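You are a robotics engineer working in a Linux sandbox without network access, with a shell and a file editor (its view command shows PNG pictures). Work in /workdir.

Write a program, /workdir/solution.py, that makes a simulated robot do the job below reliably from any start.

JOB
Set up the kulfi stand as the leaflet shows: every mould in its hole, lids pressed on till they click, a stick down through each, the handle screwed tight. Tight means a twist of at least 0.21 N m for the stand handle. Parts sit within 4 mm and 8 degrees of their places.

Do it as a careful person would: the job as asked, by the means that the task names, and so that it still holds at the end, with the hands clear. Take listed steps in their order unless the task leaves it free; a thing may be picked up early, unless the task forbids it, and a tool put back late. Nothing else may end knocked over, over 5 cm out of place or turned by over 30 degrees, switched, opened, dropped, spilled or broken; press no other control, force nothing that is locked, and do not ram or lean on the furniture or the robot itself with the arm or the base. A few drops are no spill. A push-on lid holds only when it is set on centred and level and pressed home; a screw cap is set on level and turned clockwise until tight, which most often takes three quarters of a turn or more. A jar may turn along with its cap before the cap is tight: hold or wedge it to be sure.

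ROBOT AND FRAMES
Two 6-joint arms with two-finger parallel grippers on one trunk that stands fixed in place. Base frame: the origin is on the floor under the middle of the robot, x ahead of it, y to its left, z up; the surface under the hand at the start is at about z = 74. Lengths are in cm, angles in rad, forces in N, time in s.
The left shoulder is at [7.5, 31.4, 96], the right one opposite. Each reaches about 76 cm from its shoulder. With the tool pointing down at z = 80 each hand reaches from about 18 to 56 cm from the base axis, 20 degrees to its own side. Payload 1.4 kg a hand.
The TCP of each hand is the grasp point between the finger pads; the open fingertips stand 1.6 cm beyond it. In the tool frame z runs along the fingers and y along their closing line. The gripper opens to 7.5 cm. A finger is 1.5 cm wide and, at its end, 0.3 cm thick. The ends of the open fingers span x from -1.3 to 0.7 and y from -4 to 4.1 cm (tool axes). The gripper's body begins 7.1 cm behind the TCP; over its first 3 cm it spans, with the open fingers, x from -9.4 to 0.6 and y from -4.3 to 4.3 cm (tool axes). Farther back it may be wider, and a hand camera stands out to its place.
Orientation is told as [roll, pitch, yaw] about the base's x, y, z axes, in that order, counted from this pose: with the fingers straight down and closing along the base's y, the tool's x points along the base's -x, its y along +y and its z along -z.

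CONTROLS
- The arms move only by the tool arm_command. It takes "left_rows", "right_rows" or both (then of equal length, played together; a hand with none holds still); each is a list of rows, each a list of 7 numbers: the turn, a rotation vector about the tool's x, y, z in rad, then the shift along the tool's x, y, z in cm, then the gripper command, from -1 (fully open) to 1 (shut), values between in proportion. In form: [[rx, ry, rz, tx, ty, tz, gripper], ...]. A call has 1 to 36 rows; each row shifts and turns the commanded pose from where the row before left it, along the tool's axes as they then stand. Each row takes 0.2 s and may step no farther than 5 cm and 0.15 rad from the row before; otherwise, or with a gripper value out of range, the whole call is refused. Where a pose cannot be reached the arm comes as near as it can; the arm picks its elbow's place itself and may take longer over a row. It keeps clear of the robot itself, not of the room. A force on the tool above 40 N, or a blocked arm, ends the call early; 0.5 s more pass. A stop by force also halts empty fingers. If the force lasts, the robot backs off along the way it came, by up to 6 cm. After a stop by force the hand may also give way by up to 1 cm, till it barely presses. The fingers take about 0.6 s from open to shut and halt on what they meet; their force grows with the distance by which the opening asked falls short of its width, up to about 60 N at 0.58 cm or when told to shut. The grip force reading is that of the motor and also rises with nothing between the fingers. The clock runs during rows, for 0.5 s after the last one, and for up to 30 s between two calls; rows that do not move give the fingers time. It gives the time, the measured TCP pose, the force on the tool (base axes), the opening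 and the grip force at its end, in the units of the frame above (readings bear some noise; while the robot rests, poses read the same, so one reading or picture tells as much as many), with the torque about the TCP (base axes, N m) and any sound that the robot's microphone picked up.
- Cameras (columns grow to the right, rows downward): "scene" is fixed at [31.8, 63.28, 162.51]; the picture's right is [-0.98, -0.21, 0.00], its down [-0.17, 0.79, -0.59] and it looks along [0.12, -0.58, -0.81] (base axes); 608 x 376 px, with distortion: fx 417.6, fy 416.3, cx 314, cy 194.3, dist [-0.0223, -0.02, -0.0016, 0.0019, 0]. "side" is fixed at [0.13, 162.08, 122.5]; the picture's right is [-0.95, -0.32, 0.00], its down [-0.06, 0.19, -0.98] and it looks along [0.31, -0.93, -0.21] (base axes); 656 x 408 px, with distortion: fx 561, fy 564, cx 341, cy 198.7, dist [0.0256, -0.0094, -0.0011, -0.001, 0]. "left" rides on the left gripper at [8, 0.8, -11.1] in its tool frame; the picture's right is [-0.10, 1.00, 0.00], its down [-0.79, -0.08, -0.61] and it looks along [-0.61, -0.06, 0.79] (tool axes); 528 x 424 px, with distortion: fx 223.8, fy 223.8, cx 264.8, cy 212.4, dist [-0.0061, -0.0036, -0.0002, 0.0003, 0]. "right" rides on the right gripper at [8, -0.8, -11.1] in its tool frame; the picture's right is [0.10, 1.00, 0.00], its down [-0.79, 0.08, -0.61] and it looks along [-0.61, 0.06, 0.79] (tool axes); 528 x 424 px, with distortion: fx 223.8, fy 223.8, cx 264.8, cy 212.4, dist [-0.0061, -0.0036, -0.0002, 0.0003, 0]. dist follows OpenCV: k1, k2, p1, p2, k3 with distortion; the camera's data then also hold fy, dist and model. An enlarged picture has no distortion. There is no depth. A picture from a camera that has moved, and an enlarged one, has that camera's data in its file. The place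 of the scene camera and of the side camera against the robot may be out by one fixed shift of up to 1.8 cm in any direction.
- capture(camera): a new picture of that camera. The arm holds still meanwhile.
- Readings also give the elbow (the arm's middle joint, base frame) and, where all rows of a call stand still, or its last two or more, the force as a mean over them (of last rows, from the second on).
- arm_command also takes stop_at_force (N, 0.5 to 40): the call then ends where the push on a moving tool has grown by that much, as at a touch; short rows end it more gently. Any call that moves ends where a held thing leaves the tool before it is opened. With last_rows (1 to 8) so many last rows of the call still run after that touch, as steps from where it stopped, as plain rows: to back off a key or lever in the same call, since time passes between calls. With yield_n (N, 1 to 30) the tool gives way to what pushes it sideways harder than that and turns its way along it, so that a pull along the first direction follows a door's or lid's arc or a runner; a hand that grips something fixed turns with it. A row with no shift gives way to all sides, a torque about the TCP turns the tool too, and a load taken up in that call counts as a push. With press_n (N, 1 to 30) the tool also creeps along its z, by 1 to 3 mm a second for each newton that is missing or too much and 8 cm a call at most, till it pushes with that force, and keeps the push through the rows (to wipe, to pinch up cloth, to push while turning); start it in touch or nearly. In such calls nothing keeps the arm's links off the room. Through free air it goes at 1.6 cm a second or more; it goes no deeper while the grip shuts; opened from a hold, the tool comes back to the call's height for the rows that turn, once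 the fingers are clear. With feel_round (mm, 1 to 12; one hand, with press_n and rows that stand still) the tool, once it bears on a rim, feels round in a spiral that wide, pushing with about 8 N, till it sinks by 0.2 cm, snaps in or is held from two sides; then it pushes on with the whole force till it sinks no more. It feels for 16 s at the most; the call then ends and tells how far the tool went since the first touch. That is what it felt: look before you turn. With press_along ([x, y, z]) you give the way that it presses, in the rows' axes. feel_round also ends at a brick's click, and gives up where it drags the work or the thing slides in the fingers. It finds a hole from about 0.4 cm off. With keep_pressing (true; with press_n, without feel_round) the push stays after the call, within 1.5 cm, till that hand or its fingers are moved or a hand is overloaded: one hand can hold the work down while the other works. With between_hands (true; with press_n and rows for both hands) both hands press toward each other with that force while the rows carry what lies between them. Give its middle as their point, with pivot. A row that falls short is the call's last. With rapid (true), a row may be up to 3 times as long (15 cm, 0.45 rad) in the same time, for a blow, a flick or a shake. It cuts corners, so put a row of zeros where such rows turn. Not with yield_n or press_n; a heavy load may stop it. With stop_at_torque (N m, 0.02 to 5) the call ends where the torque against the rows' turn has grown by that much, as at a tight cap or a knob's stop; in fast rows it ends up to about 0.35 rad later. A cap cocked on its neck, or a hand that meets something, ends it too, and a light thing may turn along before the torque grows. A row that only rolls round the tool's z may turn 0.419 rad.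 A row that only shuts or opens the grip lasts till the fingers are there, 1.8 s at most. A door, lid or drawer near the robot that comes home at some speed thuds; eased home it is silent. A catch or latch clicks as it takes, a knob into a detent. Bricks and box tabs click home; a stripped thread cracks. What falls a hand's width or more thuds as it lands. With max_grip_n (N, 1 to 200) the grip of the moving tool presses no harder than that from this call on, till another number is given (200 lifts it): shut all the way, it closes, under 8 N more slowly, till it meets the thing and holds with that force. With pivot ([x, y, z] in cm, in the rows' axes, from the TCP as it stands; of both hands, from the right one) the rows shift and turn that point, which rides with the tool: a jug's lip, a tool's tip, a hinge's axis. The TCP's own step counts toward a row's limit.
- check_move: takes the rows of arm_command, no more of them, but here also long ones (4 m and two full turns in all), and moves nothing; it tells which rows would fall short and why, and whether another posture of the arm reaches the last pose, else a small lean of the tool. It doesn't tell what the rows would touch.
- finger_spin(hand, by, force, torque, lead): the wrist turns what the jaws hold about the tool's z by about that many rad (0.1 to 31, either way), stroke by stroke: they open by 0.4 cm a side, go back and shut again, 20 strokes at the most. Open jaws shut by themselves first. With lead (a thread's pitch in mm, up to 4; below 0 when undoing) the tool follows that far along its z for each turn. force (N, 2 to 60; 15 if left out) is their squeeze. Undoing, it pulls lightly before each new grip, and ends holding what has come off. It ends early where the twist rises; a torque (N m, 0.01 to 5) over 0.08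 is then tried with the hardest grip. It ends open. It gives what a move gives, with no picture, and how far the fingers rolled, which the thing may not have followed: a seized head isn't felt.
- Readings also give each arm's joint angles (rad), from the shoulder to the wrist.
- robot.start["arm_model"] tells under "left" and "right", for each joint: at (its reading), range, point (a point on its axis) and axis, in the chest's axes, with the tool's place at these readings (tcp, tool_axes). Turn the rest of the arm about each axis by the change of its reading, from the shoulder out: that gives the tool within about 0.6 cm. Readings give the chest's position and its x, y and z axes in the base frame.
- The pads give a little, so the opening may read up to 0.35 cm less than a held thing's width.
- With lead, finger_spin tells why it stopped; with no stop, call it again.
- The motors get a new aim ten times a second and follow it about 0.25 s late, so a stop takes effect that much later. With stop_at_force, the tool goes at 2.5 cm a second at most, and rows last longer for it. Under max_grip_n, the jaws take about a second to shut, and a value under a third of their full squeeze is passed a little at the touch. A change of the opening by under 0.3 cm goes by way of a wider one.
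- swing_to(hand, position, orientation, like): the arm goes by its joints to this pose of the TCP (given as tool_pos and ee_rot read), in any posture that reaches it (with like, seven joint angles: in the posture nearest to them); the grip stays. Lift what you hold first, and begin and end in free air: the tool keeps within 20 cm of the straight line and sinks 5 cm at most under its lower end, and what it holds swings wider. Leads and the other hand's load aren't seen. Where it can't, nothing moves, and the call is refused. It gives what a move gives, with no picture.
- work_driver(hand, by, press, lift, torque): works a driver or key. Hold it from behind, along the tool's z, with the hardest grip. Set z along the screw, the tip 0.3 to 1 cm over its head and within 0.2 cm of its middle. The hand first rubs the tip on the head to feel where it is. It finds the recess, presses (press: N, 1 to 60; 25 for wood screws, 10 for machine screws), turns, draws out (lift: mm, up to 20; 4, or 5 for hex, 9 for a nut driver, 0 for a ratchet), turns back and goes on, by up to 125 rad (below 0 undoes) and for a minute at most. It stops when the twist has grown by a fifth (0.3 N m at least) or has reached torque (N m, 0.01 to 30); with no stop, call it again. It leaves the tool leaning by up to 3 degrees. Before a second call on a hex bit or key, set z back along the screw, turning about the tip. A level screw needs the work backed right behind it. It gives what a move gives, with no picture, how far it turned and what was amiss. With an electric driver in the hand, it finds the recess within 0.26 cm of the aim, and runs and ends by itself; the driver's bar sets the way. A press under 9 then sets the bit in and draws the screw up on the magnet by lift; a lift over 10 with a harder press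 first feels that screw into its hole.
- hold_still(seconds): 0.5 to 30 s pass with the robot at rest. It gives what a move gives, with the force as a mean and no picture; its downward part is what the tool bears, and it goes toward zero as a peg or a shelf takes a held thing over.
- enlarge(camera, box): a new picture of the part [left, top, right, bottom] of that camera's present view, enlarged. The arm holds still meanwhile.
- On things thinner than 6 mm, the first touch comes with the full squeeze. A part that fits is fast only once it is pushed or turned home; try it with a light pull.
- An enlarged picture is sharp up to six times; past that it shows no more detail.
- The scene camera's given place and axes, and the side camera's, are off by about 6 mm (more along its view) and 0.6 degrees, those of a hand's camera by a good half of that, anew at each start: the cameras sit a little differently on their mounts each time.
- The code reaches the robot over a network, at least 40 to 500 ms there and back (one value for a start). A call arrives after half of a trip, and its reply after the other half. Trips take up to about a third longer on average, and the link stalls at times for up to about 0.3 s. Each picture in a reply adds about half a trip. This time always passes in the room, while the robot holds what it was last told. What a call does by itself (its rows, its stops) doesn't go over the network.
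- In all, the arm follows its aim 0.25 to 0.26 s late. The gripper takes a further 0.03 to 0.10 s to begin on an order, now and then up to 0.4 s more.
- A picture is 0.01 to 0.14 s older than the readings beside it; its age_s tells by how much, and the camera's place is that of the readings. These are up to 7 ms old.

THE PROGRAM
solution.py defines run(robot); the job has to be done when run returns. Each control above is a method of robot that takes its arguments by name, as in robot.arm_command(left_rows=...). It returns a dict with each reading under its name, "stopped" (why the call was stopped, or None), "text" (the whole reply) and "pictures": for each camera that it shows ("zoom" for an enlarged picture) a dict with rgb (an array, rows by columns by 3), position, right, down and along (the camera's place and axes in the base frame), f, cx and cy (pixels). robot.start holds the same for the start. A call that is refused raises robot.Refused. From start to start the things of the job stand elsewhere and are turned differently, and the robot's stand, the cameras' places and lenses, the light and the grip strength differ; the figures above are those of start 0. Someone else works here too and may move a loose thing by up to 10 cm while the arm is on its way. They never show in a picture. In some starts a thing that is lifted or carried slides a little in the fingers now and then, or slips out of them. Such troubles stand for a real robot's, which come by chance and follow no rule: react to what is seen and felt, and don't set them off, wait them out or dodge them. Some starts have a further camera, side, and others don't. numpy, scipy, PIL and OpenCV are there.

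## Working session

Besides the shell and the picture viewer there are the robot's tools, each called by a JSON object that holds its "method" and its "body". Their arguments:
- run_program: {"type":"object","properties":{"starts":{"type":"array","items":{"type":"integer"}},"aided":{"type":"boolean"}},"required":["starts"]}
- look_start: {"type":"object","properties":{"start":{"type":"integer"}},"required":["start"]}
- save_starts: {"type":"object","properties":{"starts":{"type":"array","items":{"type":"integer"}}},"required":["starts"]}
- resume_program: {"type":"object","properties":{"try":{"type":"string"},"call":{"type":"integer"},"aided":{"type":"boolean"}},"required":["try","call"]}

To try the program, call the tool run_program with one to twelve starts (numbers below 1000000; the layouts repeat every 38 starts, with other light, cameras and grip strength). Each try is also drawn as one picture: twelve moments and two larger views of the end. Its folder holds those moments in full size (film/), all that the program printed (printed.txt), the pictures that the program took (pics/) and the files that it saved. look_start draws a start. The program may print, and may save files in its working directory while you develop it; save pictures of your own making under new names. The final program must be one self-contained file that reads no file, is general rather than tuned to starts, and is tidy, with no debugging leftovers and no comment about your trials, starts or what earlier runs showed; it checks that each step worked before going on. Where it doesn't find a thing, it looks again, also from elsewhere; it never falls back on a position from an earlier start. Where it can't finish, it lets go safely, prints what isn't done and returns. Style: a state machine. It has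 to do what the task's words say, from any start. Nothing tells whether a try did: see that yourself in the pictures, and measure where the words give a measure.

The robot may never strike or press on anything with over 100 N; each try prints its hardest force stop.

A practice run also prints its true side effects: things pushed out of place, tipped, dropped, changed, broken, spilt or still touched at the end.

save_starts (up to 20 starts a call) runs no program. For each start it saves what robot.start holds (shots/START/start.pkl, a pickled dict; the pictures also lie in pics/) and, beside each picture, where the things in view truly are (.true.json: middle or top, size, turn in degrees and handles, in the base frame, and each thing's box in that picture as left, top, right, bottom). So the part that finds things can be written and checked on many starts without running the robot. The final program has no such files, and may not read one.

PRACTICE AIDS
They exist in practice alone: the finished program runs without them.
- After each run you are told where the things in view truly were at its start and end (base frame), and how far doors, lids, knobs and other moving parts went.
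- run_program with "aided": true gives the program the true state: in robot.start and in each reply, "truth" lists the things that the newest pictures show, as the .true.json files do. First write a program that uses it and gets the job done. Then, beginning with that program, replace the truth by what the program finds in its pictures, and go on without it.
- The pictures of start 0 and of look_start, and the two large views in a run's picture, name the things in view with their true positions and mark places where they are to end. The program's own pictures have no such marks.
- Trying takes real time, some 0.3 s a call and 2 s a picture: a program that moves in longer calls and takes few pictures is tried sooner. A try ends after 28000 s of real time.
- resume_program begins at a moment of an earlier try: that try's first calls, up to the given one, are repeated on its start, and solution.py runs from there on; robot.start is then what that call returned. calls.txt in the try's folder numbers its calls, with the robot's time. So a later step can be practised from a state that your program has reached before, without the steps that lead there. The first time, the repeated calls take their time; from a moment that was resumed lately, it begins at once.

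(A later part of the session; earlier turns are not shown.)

```bash
cd /workdir; cat src/f_eyes.py; tail -60 runs/040_start34/log.txt | cut -c1-220
```

```text
# ---------------------------------------------------------------- finding things

# The middles of the table's three areas that are searched, and the hands' lookouts: place, lean and turn in degrees.
RIGHT_AREA, LEFT_AREA, MIDDLE_AREA = np.array([[47.0, -21.0, TABLE], [44.0, 31.0, TABLE], [50.0, 6.0, TABLE]])
LOOKOUTS = {
    "right": [((30, -23, 98), 24, 0), ((38, -14, 95), 20, -20), ((36, -30, 92), 30, 35), ((40, -8, 93), 22, 10)],
    "left": [((28, 31, 100), 24, 0), ((36, 20, 98), 25, 25), ((36, 38, 98), 32, -30), ((38, 16, 94), 22, -10)],
}


def doubt_of(kind, shift):
    lean = 0.025 if kind == "stick" else 0.002
    return [shift, shift, 0.03, lean, lean, 0.08]


def occupied(world, kind, place, but=None):
    return any(body is not but and not body.holder and body.kind not in TRAY_SIZES
               and length(flat(body.p - place)) < max(TRAITS[kind].radius + TRAITS[body.kind].radius - 0.8, 2.0)
               for body in world.bodies)


def black_knob(view, height=HANDLE_TOP - 0.8):
    """A test of places: does a black knob show at this height above them?"""
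    limit = 0.3 * np.percentile(view.channels[..., 0], 85)
    spots = UP * (height + np.linspace(-0.8, 0.8, 5))[:, None, None]
    return lambda places: np.median(view.sample(view.channels, view.pixels(places + spots))[..., 0], 0) < limit


def discover(world, view, kind, centre, radius, **options):
    """Adds the things of a kind that this picture shows and that are not known yet."""
    traits = TRAITS[kind]
    if len(world.of_kind(kind)) == traits.count:
        return
    found = world.candidates(view, [(kind, Pose())], centre, radius, traits.spins, **options)
    camera = view.pose
    for score, pose in found[:14]:
        if score < 0.35 or len(world.of_kind(kind)) == traits.count:
            break
        place = view.eye.camera()[0].carry(camera.local(pose.p))
        if traits.radius and occupied(world, kind, place):
            continue
        before = world.snapshot()
        body = world.add(Body(kind, pose), doubt_of(kind, 20.0))
        world.pin(view, body, place)
        world.fit([view], [body])
        log('   try', kind, round(score,2), pose.p, '->', body.p, round(body.support,2), round(body.shown))
        if body.support < SEEN:
            world.restore(before)


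def best_first(bodies):
    return sorted(bodies, key=lambda body: -body.support)


def is_new(body, others):
    return all(length(body.middle - other.middle) > 3.5 for other in others)


def is_drawing(body):
    """The leaflet stands beyond the work area, and its drawings look like tilted parts."""
    return body.fallen and body.middle[0] > FAR_EDGE


def hunches(world, views, kind, centre, radius):
    """The poses that single pictures suggest for a part, each at the distance that suits the others; the best first."""
    found = []
    for view, (rest, spins, coarse) in product(views, rests(kind)):
        allowed = black_knob(view, rest.carry(UP * 0.9 * HANDLE_TOP)[2]) if kind == "handle" else None
        for _, pose in world.candidates(view, [(kind, rest)], centre, radius, spins, centre[2], allowed, coarse)[:4]:
            body = Body(kind, pose @ rest)
            ray = body.middle - view.pose.p
            shifts = np.arange(-1.4, 3.0, 0.2)[:, None] * ray / ray[2]
            scores = sum(other.rate([body], shifts, world.blockers(other), 2.0) for other in views)
            body.pose, body.support = body.pose.moved(shifts[scores.argmax()]), scores.max()
            found.append(body)
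    log('   hunches', centre, ' '.join('%.2f' % b.support for b in best_first(found)[:12]))
    return [body.pose for body in best_first(found)[:12]]


def sighting(world, views, kind, pose):
    """A part, fitted to the kept pictures from this pose."""
    before = world.snapshot()
    body = world.add(Body(kind, pose), [0.3] * 3 + [0.01] * 3)
    world.loosen([body], spin=0.1, lean=0.12, pivot=body.middle)
    world.fit(views, [body], rounds=(3.0, 3.0, 2.0, 2.0, 1.2, 0.6, 0.3, 0.0))
    scores = sorted(view.rate([body], np.zeros((1, 3)), world.blockers(view), 1.3)[0] for view in views)
    log('   again', kind, pose.carry(body.shape.middle), '->', body.middle, body.pose.axis, np.array(scores))
    world.restore(before)
    body.support = np.mean(scores[-3:])
    return body


def sightings(world, views, kind, poses):
    """The distinct parts that fits from these poses give. A gleam can mislead a fit, so each is redone from beside."""
    found = []
    for body in best_first(sighting(world, views, kind, pose) for pose in poses):
        if body.support > FAINT and is_new(body, found) and not is_drawing(body):
            beside = [sighting(world, views, kind, body.pose.moved(shift)) for shift in HOLES / 8]
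            found.append(best_first([body] + beside)[0])
    return best_first(found)


def recognise(world, view, body, radius):
    """Ties an arm's picture to a known thing that shows within radius of where it should."""
    for score, pose in world.candidates(view, [(body.kind, Pose())], body.p, radius, z=body.p[2])[:1]:
        log('   recognise', body.kind, round(score,2), pose.p, body.p)
        if score > 0.4:
            world.pin(view, body, pose.p)


def mean_support(bodies):
    return sum(body.support * body.shown for body in bodies) / max(sum(body.shown for body in bodies), 1e-6)


def regain(world, views, group, radius):
    """Finds a group of things again that has been shifted or turned as a whole."""
    origin = Pose(group[0].p)
    figure = [(body.kind, origin.inverse() @ body.pose) for body in group]
    spins = np.radians(np.arange(-30, 30, 6)) if len(group) > 1 else [0.0]
    for _, pose in world.candidates(views[0], figure, origin.p, radius, spins, z=origin.p[2], ignore=group)[:3]:
        before = world.snapshot()
        for body, (_, place) in zip(group, figure):
            body.pose = pose @ place
        world.loosen(group, shift=0.3, spin=0.05)
        world.fit(views)
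        log('   regain', pose.p, turn_of(pose.R), mean_support(group))
        if mean_support(group) > SEEN:
            return True
        world.restore(before)
    return False


def take_stock(world, view):
    """Drops the things that this picture disproves, and adds those that it shows."""
    if world.bodies:
        world.fit([view])
    for body in [b for b in world.bodies if b.kind not in TRAY_SIZES]:
        if body.shown > 12 and body.support < SEEN:
            world.follow([view], body, body.p, [Guess(), Guess(shift=0.8)])
            log('   weak', body.kind, body.p, body.support, body.shown)
            if body.support < FAINT:
                world.drop(body)
    if view.eye.side == "right":
        discover(world, view, "lid", RIGHT_AREA, 26, z=TABLE + TRAY_HEIGHT)
        discover(world, view, "plate", RIGHT_AREA, 20, z=TABLE + TRAY_HEIGHT)
        discover(world, view, "wide tray", RIGHT_AREA, 10, z=TABLE, coarse=2.5)
    else:
        discover(world, view, "narrow tray", LEFT_AREA, 10, z=TABLE, coarse=2.5)
        for tray in world.of_kind("narrow tray"):
            discover(world, view, "mould", tray.p, 15,
                     allowed=lambda places: tray.pose.local(places)[:, 0] < RACK_AT[0] - RACK[0] - MOULD_FOOT)
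            discover(world, view, "stick", tray.pose.carry(RACK_AT), RACK[1] - 0.5,
                     allowed=lambda places: np.abs(tray.pose.local(places)[:, 0] - RACK_AT[0]) < 0.3)
    discover(world, view, "stand", MIDDLE_AREA, 15, z=TABLE)
    discover(world, view, "handle", RIGHT_AREA, 24, allowed=black_knob(view))


def measure_jaws(world, view):
    """Finds where the fingertips truly are against the hand's camera."""
    hand = view.eye
    first = hand.robot.start["pictures"][hand.side]
    view = View({**first, "rgb": np.maximum(view.rgb, first["rgb"])}, hand)
    before = world.snapshot()
    jaws = world.add(Body("open jaws", hand.frame()), [0.3] * 3 + [0.006] * 3)
    jaws.holder, jaws.in_hand = hand, Pose()
    world.fit([view], [jaws], rounds=(3.0, 2.0, 1.2, 0.8, 0.5, 0.3, 0.0, 0.0), blockers=[])
    hand.tips = hand.tips @ jaws.in_hand
    log('jaws', hand.side, jaws.in_hand.p, np.degrees(turn_of(jaws.in_hand.R)), jaws.support)
    world.restore(before)


def go_near(world, hand, point, pitch, turn):
    """Goes to a lookout, or a little nearer or farther if the arm has no room for it."""
    frames = [hand.stance(np.add(point, [out, 0, 0]), np.radians(pitch), np.radians(turn)) for out in (0, 2, -2, 4, -4)]
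    hand.opening = OPEN
    travel(world, hand, next(filter(hand.reaches, frames), frames[0]))


def survey(world, hand, first_time):
    for number, (point, pitch, turn) in enumerate(LOOKOUTS[hand.side]):
        go_near(world, hand, point, pitch, turn)
        view, = world.pictures([hand])
        if first_time and number == 0:
            measure_jaws(world, view)
            for stand in world.of_kind("stand"):
                recognise(world, view, stand, 9.0)
                for lid in sorted(world.of_kind("lid"), key=lambda lid: length(lid.p - stand.p)):
                    recognise(world, view, lid, 2.5)
        take_stock(world, view)
        log(hand.side, number, ' '.join('%s:%.2f' % (b.kind[:3], b.support) for b in world.bodies if b.shown > 5))
    go_near(world, hand, *LOOKOUTS[hand.side][0])


  87  163.8       guess (0.25, 0.35, 0.05, 0.0, array([ 0.11, -0.1 ,  0.02])) 0.241 [35.99  5.52 83.32]
  87  163.8       guess (0.25, 0.35, 0.05, 0.0, array([-0.26,  0.23, -0.06])) 0.08 [35.68  5.36 83.63]
  87  163.8       guess (0.25, 0.35, 0.05, 0.0, array([ 0.26, -0.23,  0.06])) 0.179 [35.85  5.7  83.25]
  87  163.8       guess (0.25, 0.35, 0.05, 0.0, array([-0.41,  0.36, -0.09])) 0.024 [35.6   5.26 83.51]
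  87  163.8       guess (0.25, 0.35, 0.05, 0.0, array([ 0.41, -0.36,  0.09])) 0.107 [36.16  5.98 83.42]
  87  163.8    look ['right', 'left'] plate 0.22 group 0.48 lid:0.88 lid:0.76 lid:0.73 lid:0.50 lid:0.77 wid:0.93 sta:0.48 han:0.88 nar:0.84 mou:0.49 mou:0.65 pla:0.22
  87  163.8 TROUBLE aim the plate is not where it should be
  87  163.8 == STATE recover
  89  168.1 == STATE aim
  89  168.1    stance 0.1 -1.0 [0.94 0.79 1.37 0.66 1.72 0.02] 5.34
  92  170.0       guess (0.15, 0.15, 0.03, 0.0, (0.0, 0.0, 0.0)) 0.211 [36.01  5.48 83.23]
  92  170.0       guess (0.6, 0.6, 0.12, 0.0, (0.0, 0.0, 0.0)) 0.306 [36.03  5.41 83.13]
  92  170.0       guess (0.25, 0.35, 0.05, np.float64(0.8), (0.0, 0.0, 0.0)) 0.231 [35.92  5.35 82.73]
  92  170.0       guess (0.25, 0.35, 0.05, 0.0, array([-0.11,  0.1 , -0.02])) 0.168 [35.8   5.45 83.43]
  92  170.0       guess (0.25, 0.35, 0.05, 0.0, array([ 0.11, -0.1 ,  0.02])) 0.235 [35.9   5.52 83.26]
  92  170.0       guess (0.25, 0.35, 0.05, 0.0, array([-0.26,  0.23, -0.05])) 0.091 [35.68  5.38 83.56]
  92  170.0       guess (0.25, 0.35, 0.05, 0.0, array([ 0.26, -0.23,  0.05])) 0.168 [35.77  5.68 83.21]
  92  170.0       guess (0.25, 0.35, 0.05, 0.0, array([-0.41,  0.36, -0.09])) 0.014 [35.51  5.23 83.51]
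  92  170.0       guess (0.25, 0.35, 0.05, 0.0, array([ 0.41, -0.36,  0.09])) 0.108 [36.12  5.98 83.35]
  92  170.0    look ['right', 'left'] plate 0.21 group 0.46 lid:0.85 lid:0.76 lid:0.70 lid:0.46 lid:0.75 wid:0.93 sta:0.46 han:0.87 nar:0.81 mou:0.68 pla:0.21
  92  170.0 TROUBLE aim the plate is not where it should be
  92  170.0 == STATE recover
  94  174.7 == STATE aim
  94  174.7    stance 0.1 -1.0 [0.94 0.79 1.37 0.66 1.71 0.02] 5.34
  97  176.7       guess (0.15, 0.15, 0.03, 0.0, (0.0, 0.0, 0.0)) 0.23 [36.06  5.46 83.29]
  97  176.7       guess (0.6, 0.6, 0.12, 0.0, (0.0, 0.0, 0.0)) 0.327 [36.06  5.43 83.19]
  97  176.7       guess (0.25, 0.35, 0.05, np.float64(0.8), (0.0, 0.0, 0.0)) 0.257 [35.97  5.35 82.79]
  97  176.7       guess (0.25, 0.35, 0.05, 0.0, array([-0.11,  0.1 , -0.02])) 0.164 [35.88  5.44 83.49]
  97  176.7       guess (0.25, 0.35, 0.05, 0.0, array([ 0.11, -0.1 ,  0.02])) 0.261 [35.96  5.52 83.31]
  97  176.7       guess (0.25, 0.35, 0.05, 0.0, array([-0.26,  0.23, -0.06])) 0.084 [35.66  5.36 83.61]
  97  176.7       guess (0.25, 0.35, 0.05, 0.0, array([ 0.26, -0.23,  0.06])) 0.178 [35.85  5.69 83.24]
  97  176.7       guess (0.25, 0.35, 0.05, 0.0, array([-0.41,  0.36, -0.09])) 0.019 [35.59  5.27 83.49]
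  97  176.7       guess (0.25, 0.35, 0.05, 0.0, array([ 0.41, -0.36,  0.09])) 0.105 [36.16  6.   83.4 ]
  97  176.7    look ['right', 'left'] plate 0.23 group 0.48 lid:0.85 lid:0.75 lid:0.74 lid:0.53 lid:0.77 wid:0.93 sta:0.48 han:0.87 nar:0.83 mou:0.61 pla:0.23
  97  176.7 TROUBLE aim the plate is not where it should be
  97  176.7 == STATE recover
  99  181.2 == STATE aim
  99  181.2    stance 0.1 -1.0 [0.94 0.79 1.36 0.66 1.71 0.02] 5.34
 102  183.0       guess (0.15, 0.15, 0.03, 0.0, (0.0, 0.0, 0.0)) 0.272 [36.09  5.64 83.51]
 102  183.0       guess (0.6, 0.6, 0.12, 0.0, (0.0, 0.0, 0.0)) 0.377 [36.06  5.59 83.42]
 102  183.0       guess (0.25, 0.35, 0.05, np.float64(0.8), (0.0, 0.0, 0.0)) 0.265 [36.    5.53 83.09]
 102  183.0       guess (0.25, 0.35, 0.05, 0.0, array([-0.11,  0.1 , -0.02])) 0.119 [35.94  5.53 83.77]
 102  183.0       guess (0.25, 0.35, 0.05, 0.0, array([ 0.11, -0.1 ,  0.02])) 0.218 [35.99  5.66 83.6 ]
 102  183.0       guess (0.25, 0.35, 0.05, 0.0, array([-0.26,  0.23, -0.05])) 0.096 [35.71  5.52 83.87]
 102  183.0       guess (0.25, 0.35, 0.05, 0.0, array([ 0.26, -0.23,  0.05])) 0.17 [35.9   5.85 83.41]
 102  183.0       guess (0.25, 0.35, 0.05, 0.0, array([-0.41,  0.36, -0.09])) 0.023 [35.63  5.4  83.75]
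 102  183.0       guess (0.25, 0.35, 0.05, 0.0, array([ 0.41, -0.36,  0.09])) 0.098 [36.18  6.11 83.71]
 102  183.0    look ['right', 'left'] plate 0.27 group 0.54 lid:0.87 lid:0.75 lid:0.71 lid:0.49 lid:0.76 wid:0.93 sta:0.54 han:0.88 nar:0.84 mou:0.57 mou:0.63 pla:0.27
 102  183.0 TROUBLE aim the plate is not where it should be
 102  183.0 == STATE give_up
 106  193.0      down 3.2 [-0.44  0.25  2.93]
 107  193.9      down 2.7 [-0.47  0.12  2.44]
 108  194.9      down 2.2 [-0.53  0.16  1.89]
 109  195.9      down 1.7 [-0.52  0.14  1.5 ]
 110  196.8      down 1.2 [-0.51  0.21  1.45]
 111  197.8      down 0.7 [-0.36  0.18  1.29]
 112  198.7      down 0.2 [-0.26  0.14  1.  ]
 114  201.2 == STATE clear_off
 118  212.3 == STATE report
 118  212.3 == STATE done
```

```bash
cd /workdir; head -40 runs/040_start34/log.txt | cut -c1-220; ls runs/040_start34 runs/040_start34/ov | head -60; cat /tmp/q.py; cat src/e_world.py
```

```text
  55    0.0 == STATE choose
  55    0.0 choose plate [42.69 -0.61 77.99] right [14. 20. 26. 32.]
  55    0.0    stance 0.1 -0.71 [ 0.68  0.81  1.38  0.63  1.54 -0.02] 3.89
  55    0.0 == STATE pick
  57  135.7       guess (0.15, 0.0, 0.0, 0.0, (0.0, 0.0, 0.0)) 0.828 [42.68 -0.62 78.  ]
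  57  135.7    look ['right'] plate 0.83 group 0.00 lid:0.78 lid:0.75 wid:0.90 sta:0.57 han:0.68 nar:0.92 mou:0.54 mou:0.49 mou:0.46 pla:0.83
  58  137.3      settle [ 0.06 -0.03 -0.25] [0. 0. 0. 0. 0. 0.]
  59  138.0      settle [ 0.06 -0.05 -0.22] [-1.11  6.71 -5.45  2.36 -1.01 -1.35]
  60  138.8      settle [ 0.03 -0.   -0.22] [ -2.43  12.8  -10.63   5.07  -2.08  -2.91]
  61  139.5      settle [-0.07  0.02 -0.22] [ -2.44  17.74 -13.56   5.35  -1.87  -4.45]
  62  140.3      settle [-0.01  0.   -0.19] [ -1.36  21.04 -13.5    4.26  -1.33  -4.95]
  63  141.0      settle [-0.03  0.01 -0.18] [ -1.85  24.32 -14.1    3.18  -2.47  -2.61]
  64  141.8      settle [-0.03  0.02 -0.18] [ -1.63  27.24 -14.36   2.09  -2.49  -0.83]
  65  143.6    grip plate 2.42 37.9
  66  144.3      creep [ 0.09  0.18 -0.32] [ -0.78  27.68 -10.04  -3.72  -1.29   0.94] [1.9 0.6 0.5]
  67  145.1      creep [ 0.21  0.09 -0.64] [-1.19 21.32 -7.25  1.15  0.56  0.52] [-2.7 -1.5 -0.5]
  68  146.0      creep [-0.27  0.39 -0.54] [ 0.33 12.83 -9.78 15.39  2.46  0.06] [ 0.8  1.7 -0.9]
  69  147.7      creep [-0.54 -0.46 -0.58] [ -3.15   8.91 -17.59  28.9    8.38  -8.44] [-3.2 -1.1 -2.2]
  70  148.7      creep [-0.24 -0.33 -0.49] [ -4.19   2.23 -20.29  18.44   4.46  -8.35] [ 1.3  0.6 -2.7]
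  71  149.8      creep [-0.2  -0.15 -0.36] [ -4.39  -7.39 -15.45   7.83   0.5   -5.71] [ 8.   5.5 -4.2]
  72  150.8      creep [-0.08 -0.14 -0.16] [ -5.52 -12.08 -16.3    5.03  -1.95  -4.08] [ 1.6  1.3 -2.9]
  73  151.5      creep [ 0.04 -0.06 -0.08] [ -5.64 -12.44 -19.61   5.64  -4.76  -4.69] [-7.5 -5.5 -2.9]
  74  152.3      creep [-0.14  0.04 -0.16] [ -5.02 -11.49 -23.48   9.92  -5.76  -4.69] [-5.2 -5.1 -4.3]
  75  153.0      creep [ 0.02 -0.11 -0.04] [ -7.15 -10.86 -28.66  13.88  -6.92  -4.79] [-0.9  0.6 -3.2]
  76  153.8      creep [ 0.1  -0.09  0.01] [ -6.42  -9.74 -31.61  15.79  -8.61  -4.66] [-6.  -3.8 -3.8]
  77  154.6      creep [0.07 0.11 0.21] [ -4.99 -11.   -29.06  13.83  -9.46  -3.84] [ 1.2  2.2 -3. ]
  78  155.3      creep [-0.09 -0.04 -0.13] [ -3.76 -12.33 -21.23   8.26  -4.42  -3.25] [-0.2  0.2 -3.7]
  79  156.1      creep [-0.05  0.11  0.08] [ -3.81 -13.97 -21.67   6.96  -3.54  -2.54] [ 7.8  4.3 -3.3]
  79  156.1 == STATE aim
  79  156.1    stance 0.1 -1.0 [0.94 0.79 1.37 0.66 1.71 0.02] 5.34
  82  157.9       guess (0.15, 0.15, 0.03, 0.0, (0.0, 0.0, 0.0)) 0.271 [36.18  5.54 83.46]
  82  157.9       guess (0.6, 0.6, 0.12, 0.0, (0.0, 0.0, 0.0)) 0.397 [36.16  5.51 83.38]
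  82  157.9       guess (0.25, 0.35, 0.05, np.float64(0.8), (0.0, 0.0, 0.0)) 0.279 [36.09  5.42 83.03]
  82  157.9       guess (0.25, 0.35, 0.05, 0.0, array([-0.11,  0.1 , -0.02])) 0.151 [36.03  5.44 83.73]
  82  157.9       guess (0.25, 0.35, 0.05, 0.0, array([ 0.11, -0.1 ,  0.02])) 0.208 [36.06  5.56 83.59]
  82  157.9       guess (0.25, 0.35, 0.05, 0.0, array([-0.26,  0.23, -0.05])) 0.101 [35.81  5.45 83.88]
  82  157.9       guess (0.25, 0.35, 0.05, 0.0, array([ 0.26, -0.23,  0.05])) 0.158 [35.99  5.76 83.37]
  82  157.9       guess (0.25, 0.35, 0.05, 0.0, array([-0.41,  0.36, -0.09])) 0.029 [35.7   5.34 83.78]
  82  157.9       guess (0.25, 0.35, 0.05, 0.0, array([ 0.41, -0.36,  0.09])) 0.078 [36.25  5.99 83.67]
  82  157.9    look ['right', 'left'] plate 0.27 group 0.55 lid:0.84 lid:0.81 lid:0.70 lid:0.48 lid:0.80 wid:0.93 sta:0.55 han:0.88 nar:0.85 mou:0.57 mou:0.62 pla:0.27
runs/040_start34:
calls.pkl
calls.txt
ck
film
film.png
log.txt
ov
pics
printed.txt
solution.py

runs/040_start34/ov:
0057.jpg
0082.jpg
0087.jpg
0092.jpg
0097.jpg
0102.jpg
import sys,os,glob; sys.path.insert(0,'/workdir/dev')
from replay import *
os.makedirs('/tmp/s1',exist_ok=True); os.chdir('/tmp/s1')
exec(source("harness.py"))
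class Refused(Exception): pass
d='/workdir/runs/'+sys.argv[1]; SPY[:]=[None]; C=load_calls(d)
for n in map(int,sys.argv[2:]):
    name,k,r=C[n]; print('--',n,name,{a:b for a,b in k.items() if 'rows' not in a})
    for side in ('left','right'):
        if side+'_rows' in k:
            p=C[n-1][2]; P=Pose(p[side+'_tool_pos'],Rotation.from_euler('xyz',p[side+'_ee_rot']).as_matrix()@TOOL_DOWN); print('  from',P.p)
            for row in k[side+'_rows']:
                P=P@Pose(row[3:6],turn_by(row[:3])); print('    ',P.p,P.axis)
            print('  ended',r[side+'_tool_pos'],r[side+'_contact_force'],r['time'])
    print([l for l in r['text'].split('\n') if not l.startswith(('left_','right_','time','chest'))])
    print([(t['name'],t['centre'],t['tilt']) for t in r.get('truth',[]) if 'stand' in t['name'] or 'plate' in t['name']])
# ---------------------------------------------------------------- what stands where

CLEAR, SEEN, FAIR, FAINT, GONE = 0.56, 0.5, 0.42, 0.33, 0.25  # how well the pictures must bear a thing out
Guess = namedtuple("Guess", "shift rise lean slide swing", defaults=[0.0] * 4 + [(0.0, 0.0, 0.0)])


class World:
    """The things' poses and the arms' errors, with their joint uncertainty."""

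    def __init__(self, hands):
        self.hands, self.bodies = hands, []
        self.cov = np.zeros((0, 0))
        for hand in hands:
            self.enrol(hand, Hand.DOUBT)

    def enrol(self, member, doubt):
        size = len(self.cov)
        member.slot = np.arange(size, size + len(doubt))
        self.cov = np.pad(self.cov, (0, len(doubt)))
        self.forget(member.slot, doubt)

    def forget(self, slot, doubt):
        self.cov[slot, :] = self.cov[:, slot] = 0
        self.cov[slot, slot] = np.square(doubt)

    def add(self, body, doubt):
        self.bodies.append(body)
        self.enrol(body, doubt)
        return body

    def drop(self, body):
        self.bodies = [other for other in self.bodies if other is not body]

    def snapshot(self):
        return (self.cov.copy(), [hand.errors.copy() for hand in self.hands],
                [(body, body.pose, body.in_hand) for body in self.bodies])

    def restore(self, snapshot):
        cov, errors, bodies = snapshot
        self.cov, self.bodies = cov.copy(), [body for body, _, _ in bodies]
        for body, pose, in_hand in bodies:
            body.pose, body.in_hand = pose, in_hand
        for hand, error in zip(self.hands, errors):
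            hand.errors = error.copy()
            hand.read(hand.reading)

    def loosen(self, bodies, shift=0.0, spin=0.0, lean=0.0, rise=0.0, pivot=None):
        """Allows that these bodies have moved, all as one."""
        pivot = bodies[0].p if pivot is None else pivot
        effect = np.zeros((len(self.cov), 6))
        for body in bodies:
            effect[body.slot] = np.eye(6)
            effect[body.slot[:3], 3:] = np.cross(np.eye(3), body.p - pivot).T
        effect *= [shift, shift, rise, lean, lean, spin]
        self.cov += effect @ effect.T

    def of_kind(self, kind):
        return [body for body in self.bodies if body.kind == kind]

    def one(self, kind):
        return self.of_kind(kind)[0]

    def hand_bodies(self):
        return [body for hand in self.hands for body in hand.bodies()]

    def blockers(self, view):
        return [body for body in self.bodies if body.shape.solids] + (view.hands or self.hand_bodies())

    def floor_at(self, points):
        """The height of the table, a tray or the mounted plate under these points."""
        level = np.full(np.shape(points)[:-1], TABLE)
        for body in self.bodies:
            across = body.pose.local(points)[..., :2]
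            if body.kind in TRAY_SIZES:
                level[np.abs(across).max(-1) < TRAY_SIZES[body.kind]] = TABLE + TRAY_HEIGHT
            elif body.kind == "plate" and body.mouth:
                level[np.linalg.norm(across, axis=-1) < RIM_RADIUS] = body.p[2] + PLATE_TOP
        return level

    def clearance(self, points, ignore):
        """How near these points come to the things."""
        return min([body.clearance(points) for body in self.bodies
                    if body not in ignore and length(flat(body.p - points[0])) < 32], default=np.inf)

    def aim(self, views):
        for view in views:
            view.pose = view.eye.camera()[0] if view.eye else view.pose

    def keep(self, view):
        """Unties a fitted picture from its arm, which may then move on, and explains away the known edges in it."""
        view.hands, view.eye = self.hand_bodies(), None
        view.mute(view.marks(self.bodies, self.blockers(view), spacing=1.5))
        return view

    def pictures(self, hands, points=None):
        """New pictures; what has moved since the last ones is a little less sure."""
        for hand in self.hands:
            remainder = hand.slot[20:]
            if hand.travelled > 6:
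                hand.errors[20:] = 0
                self.forget(remainder, Hand.DOUBT[20:])
                self.cov[hand.slot, hand.slot] += (0.01 * Hand.DOUBT) ** 2
            elif hand.travelled:
                self.cov[remainder, remainder] += (0.5 * Hand.DOUBT[20:]) ** 2
            hand.travelled = 0.0
            hand.read(hand.reading)
        for body in self.bodies:
            self.cov[body.slot[:2], body.slot[:2]] += 0.004 ** 2
        return [hand.picture(points) for hand in hands]

    def correct(self, step):
        for body in self.bodies:
            body.nudge(step[body.slot])
            if body.holder:
                body.in_hand = body.holder.frame().inverse() @ body.pose
        for hand in self.hands:
            hand.errors = hand.errors + step[hand.slot]
            hand.read(hand.reading)

    def pin(self, view, body, place):
        """Takes in that the body shows on the line of sight to this place."""
        camera, effect = view.eye.camera()
        ray = place - camera.p
        across = np.eye(3)[:2] - np.outer(ray[:2] / ray[2], UP)
        H = np.zeros((2, len(self.cov)))
        H[:, body.slot[:3]] = across
        H[:, view.eye.slot] = -across @ (effect[:3] + np.cross(effect[3:].T, ray).T)
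        gain = self.cov @ H.T @ np.linalg.inv(H @ self.cov @ H.T + np.eye(2) * (0.008 * length(ray)) ** 2)
        self.cov = self.cov - gain @ H @ self.cov
        self.correct(gain @ across @ (place - body.p))

    def fit(self, views, bodies=None, rounds=(3.0, 2.0, 1.2, 0.6, 0.3, 0.0), blockers=None):
        """Brings the things and the arms' errors in line with the edges in these pictures."""
        bodies = self.bodies if bodies is None else bodies
        known, change = np.linalg.inv(self.cov), np.zeros(len(self.cov))
        for sigmas in rounds:
            cameras = {hand: hand.camera() for hand in self.hands}
            self.aim(views)
            seen, pull = np.zeros_like(known), np.zeros(len(known))
            for view in views:
                marks = view.marks(bodies, self.blockers(view) if blockers is None else blockers)
                if not len(marks.uv):
                    continue
                J = self.sensitivity(view, marks, cameras)
                grain = 0.5 + 0.015 * view.per_cm(marks.points)
                reach = np.clip(sigmas * np.sqrt(np.sum(J @ self.cov * J, 1)), 3 * grain, 24)
                offset, clarity = view.offsets(marks, reach)
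                weight = marks.weight * clarity / (1 + (3 * offset / reach) ** 2) / (reach / 1.5) ** 2
                seen += J.T @ (J * weight[:, None])
                pull += J.T @ (weight * offset)
            step = np.linalg.solve(known + seen, pull - known @ change)
            change += step
            self.correct(step)
        self.cov = np.linalg.inv(known + seen)
        self.cov = (self.cov + self.cov.T) / 2
        self.judge(views, bodies)

    def follow(self, views, body, pivot, guesses):
        """Fits the pictures under each guess of how this body has strayed, and keeps the best."""
        before, results = self.snapshot(), []
        for guess in guesses:
            self.restore(before)
            body.pose = body.pose.moved(-guess.slide * body.pose.axis).turned(guess.swing, pivot)
            self.loosen([body], shift=guess.shift, rise=guess.rise, lean=guess.lean, pivot=pivot)
            self.fit(views)
            log('      guess', tuple(guess), round(body.support, 3), body.p)
            handicap = 0.0 if not results else 0.04 if body.support > SEEN else 0.15
            results.append((body.support - handicap, self.snapshot()))
            if body.support > 0.75:
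                break
        self.restore(max(results, key=lambda result: result[0])[1])
        self.judge(views, self.bodies)

    def sensitivity(self, view, marks, cameras):
        """How each mark moves across its edge with each unknown."""
        slope = np.stack([np.sum((view.pixels(marks.points + 0.01 * e) - marks.uv) * marks.normal, 1) * 100
                          for e in np.eye(3)], 1)

        def rigid(rows, pivot):
            return np.c_[slope[rows], np.cross(marks.points[rows] - pivot, slope[rows])]

        J = np.zeros((len(slope), len(self.cov)))
        if view.eye:
            camera, effect = cameras[view.eye]
            J[:, view.eye.slot] = -rigid(slice(None), camera.p) @ effect
        for body in set(marks.owner):
            rows = np.flatnonzero(marks.owner == body)
            J[np.ix_(rows, body.slot)] = rigid(rows, body.p)
            if body.holder:
                camera, effect = cameras[body.holder]
                J[np.ix_(rows, body.holder.slot)] += rigid(rows, camera.p) @ effect
        return J

    def judge(self, views, bodies):
        """Notes for each body how much of it should show, and how well the pictures bear it out."""
        self.aim(views)
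        total = {body: np.zeros(2) for body in bodies}
        for view in views:
            marks = view.marks(bodies, self.blockers(view))
            if len(marks.uv):
                any_ground = np.array([[bool(b.holder or b.mouth and b.kind == "stick")] for b in marks.owner])
                plain = marks._replace(look=marks.look * ~any_ground)
                agreement = np.maximum(view.agreement(marks, marks.uv, 1.0), view.agreement(plain, marks.uv, 1.0))
                for body in set(marks.owner):
                    rows = marks.owner == body
                    total[body] += [marks.weight[rows] @ agreement[rows], marks.weight[rows].sum()]
        for body, (agreed, weight) in total.items():
            body.support, body.shown = agreed / max(weight, 1e-6), weight

    def candidates(self, view, figure, centre, radius, spins=(0.0,), z=None, allowed=None, coarse=1.0, ignore=()):
        """Poses within radius of centre at which a figure, a list of (kind, pose), may stand; the best first."""
        self.aim([view])
        blockers = [body for body in self.blockers(view)
                    if body not in ignore and (body.holder or body.mouth or body.kind != figure[0][0])]
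        steps, tile = np.arange(-5, 6) * 0.3 * coarse, 3.0 * coarse
        offsets = np.arange(-np.ceil(radius / tile), np.ceil(radius / tile) + 1) * tile
        raised, found = figure[0][1].carry(SHAPES[figure[0][0]].middle), []
        for middle in flat(centre) + grid(offsets, offsets, [0.0]):
            middle[2] = self.floor_at(middle) if z is None else z
            places = middle + grid(steps, steps, [0.0])
            places = places[np.linalg.norm(flat(places - centre), axis=1) <= radius]
            places = places[allowed(places)] if allowed else places
            if not len(places) or not view.inside(view.pixels(middle + raised)):
                continue
            for spin in spins:
                pose = Pose(middle, turn_by(UP * spin))
                bodies = [Body(kind, pose @ place) for kind, place in figure]
                scores = view.rate(bodies, places - middle, blockers, 1.5 * coarse)
                found.append((float(scores.max()), Pose(places[scores.argmax()], pose.R)))
        found.sort(key=lambda item: -item[0])
        apart = []
        for score, pose in found:
            if all(length(flat(pose.p - other.p)) > 2.0 or pose.R[0] @ other.R[0] < 0 for _, other in apart):
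                apart.append((score, pose))
        return apart
```

View /workdir/runs/040_start34/ov/0082.jpg

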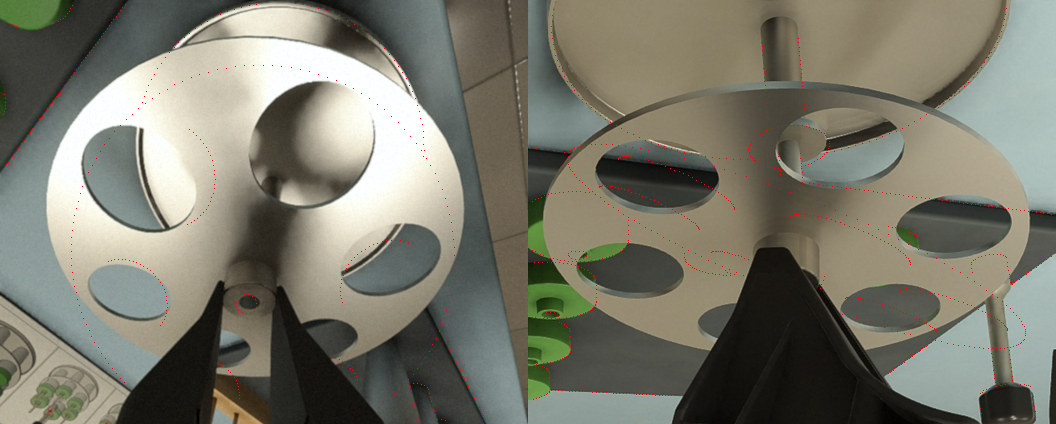

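```bash
cd /workdir; export OMP_NUM_THREADS=1; python /tmp/q.py 040_start34 57 82 102 2>&1 | tail -20 | cut -c1-400
```

```text
-- 57 arm_command {}
  from [ 49.4  -25.08  78.94]
     [ 49.4  -25.08  78.69] [ 0.32 -0.09 -0.94]
     [ 49.39 -25.08  78.44] [ 0.32 -0.09 -0.94]
  ended [49.49, -25.12, 78.66] [1.2, -0.7, 4.3] 198.7
["right joints allow a turn about the tool's z of: [2.094, -2.094]"]
[('kulfi stand', [36.9, 5.9, 78.1], 0), ('holder plate', [49.5, -25.5, 76.8], 6)]
Traceback (most recent call last):
  File "/tmp/q.py", line 8, in <module>
    name,k,r=C[n]; print('--',n,name,{a:b for a,b in k.items() if 'rows' not in a})
             ~^^^
IndexError: list index out of range
```

```bash
cd /workdir; for f in runs/0[23]*/printed.txt; do n=$(grep -c "not where it should be" $f); [ $n -gt 0 ] && { echo "== $f"; grep -v "^$" $f | head -14 | cut -c1-120; }; done 2>/dev/null | head -150
```

```text
== runs/021_start21/printed.txt
insert: the plate has caught on something
tighten: the handle is not where it should be
tighten: the handle is not where it should be
== runs/022_start0/printed.txt
aim: the mould is not where it should be
aim: the mould is not where it should be
aim: the mould is not where it should be
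aim: the mould is not where it should be
aim: the mould is not where it should be
aim: the mould is not where it should be
aim: the mould is not where it should be
not done: mould
== runs/022_start12/printed.txt
pick: the fingers did not get down to the lid
pick: the handle is not where it should be
pick: the handle is not where it should be
pick: the handle slipped out of the right hand
screw: the stand is not where it was
the stand is set up; the handle bore a twist of 0.49 N m
== runs/022_start21/printed.txt
pick: the stand is not where it should be
pick: the fingers did not get down to the lid
pick: the fingers did not get down to the lid
pick: the fingers did not get down to the lid
pick: the fingers did not get down to the lid
pick: the fingers did not get down to the lid
pick: the fingers did not get down to the lid
pick: the fingers did not get down to the lid
not done: lid
== runs/023_start3/printed.txt
pick: the plate is not where it should be
the stand is set up; the handle bore a twist of 0.52 N m
== runs/024_start14/printed.txt
pick: the plate is not where it should be
  File "solution.py", line 1192, in step
    return getattr(self, state)()
           ~~~~~~~~~~~~~~~~~~~~^^
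  File "solution.py", line 1339, in aim
    self.look_at_stand(hand.frame().p, slides(part, 0.03 if look else 0.15))
    ~~~~~~~~~~~~~~~~~~^^^^^^^^^^^^^^^^^^^^^^^^^^^^^^^^^^^^^^^^^^^^^^^^^^^^^^
  File "solution.py", line 1265, in look_at_stand
    world.loosen(pile, shift=0.03, lean=0.005)
    ~~~~~~~~~~~~^^^^^^^^^^^^^^^^^^^^^^^^^^^^^^
  File "solution.py", line 704, in loosen
    pivot = bodies[0].p if pivot is None else pivot
            ~~~~~~^^^
IndexError: list index out of range
== runs/024_start18/printed.txt
insert: the plate has caught on something
pick: the lid is not where it should be
aim: the stick does not come to rest over its place
the stand is set up; the handle bore a twist of 0.50 N m
== runs/025_start20/printed.txt
pick: the stand is not where it should be
the stand is set up; the handle bore a twist of 0.49 N m
== runs/025_start24/printed.txt
aim: the mould slipped out of the left hand
pick: the mould is not where it should be
not done: the handle is not tight; still to be placed: 0 plate, 1 mould, 6 lid, 6 stick, 1 handle
== runs/026_start33/printed.txt
aim: the mould slipped out of the left hand
pick_fallen: the mould is not where it should be
aim: the lid slipped out of the right hand
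pick: the lid is not where it should be
pick: the lid is not where it should be
aim: the stick slipped out of the left hand
== runs/026_start35/printed.txt
aim: the plate slipped out of the right hand
search: a plate is nowhere to be seen
pick: the plate is not where it should be
search: a plate is nowhere to be seen
search: a plate is nowhere to be seen
not done: the handle is not tight; still to be placed: 1 plate, 6 mould, 6 lid, 6 stick, 1 handle
== runs/026_start36/printed.txt
aim: the mould slipped out of the left hand
aim: the lid slipped out of the right hand
pick: the lid is not where it should be
aim: the stick slipped out of the left hand
aim: the handle slipped out of the right hand
choose: no hand gets at a handle
choose: no hand gets at a handle
choose: no hand gets at a handle
choose: no hand gets at a handle
not done: the handle is not tight; still to be placed: 0 plate, 4 mould, 4 lid, 4 stick, 1 handle
== runs/026_start44/printed.txt
aim: the mould slipped out of the left hand
pick: the lid is not where it should be
aim: the lid slipped out of the right hand
aim: the stick slipped out of the left hand
aim: the handle slipped out of the right hand
choose: no hand gets at a handle
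choose: no hand gets at a handle
choose: no hand gets at a handle
choose: no hand gets at a handle
not done: the handle is not tight; still to be placed: 0 plate, 4 mould, 4 lid, 4 stick, 1 handle
== runs/027_start47/printed.txt
aim: the mould slipped out of the left hand
choose: no hand gets at a mould
choose: no hand gets at a mould
choose: no hand gets at a mould
choose: no hand gets at a mould
choose: no hand gets at a mould
choose: no hand gets at a mould
choose: no hand gets at a mould
pick_fallen: the mould is not where it should be
choose: no hand gets at a mould
not done: the handle is not tight; still to be placed: 0 plate, 1 mould, 6 lid, 6 stick, 1 handle
== runs/027_start48/printed.txt
aim: the plate slipped out of the right hand
search: a plate is nowhere to be seen
search: a plate is nowhere to be seen
search: a plate is nowhere to be seen
pick: the plate is not where it should be
pick: the plate is not where it should be
search: a plate is nowhere to be seen
search: a plate is nowhere to be seen
search: a plate is nowhere to be seen
not done: the handle is not tight; still to be placed: 1 plate, 6 mould, 6 lid, 6 stick, 1 handle
== runs/027_start55/printed.txt
pick: the lid is not where it should be
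the stand is set up; the handle bore a twist of 0.52 N m
== runs/029_start57/printed.txt
aim: the plate slipped out of the right hand
aim: the mould slipped out of the left hand
set_down: the mould slipped out of the left hand
pick: the mould is not where it should be
pick: the mould is not where it should be
pick: the mould is not where it should be
pick_fallen: the mould is not where it should be
pick_fallen: the mould is not where it should be
pick_fallen: the mould is not where it should be
pick_fallen: the mould is not where it should be
pick_fallen: the mould is not where it should be
gave up on mould
aim: the lid slipped out of the right hand
pick_fallen: the lid is not where it should be
== runs/029_start58/printed.txt
insert: the plate has caught on something
aim: the mould slipped out of the left hand
aim: the mould slipped out of the left hand
pick: the fingers did not close on the mould as they should
pick: the fingers did not close on the mould as they should
pick: the fingers did not close on the mould as they should
pick: the fingers did not get down to the mould
pick: the fingers did not get down to the mould
pick: the fingers did not get down to the mould
gave up on mould
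choose: no hand gets at a mould
pick: the fingers did not get down to the mould
```

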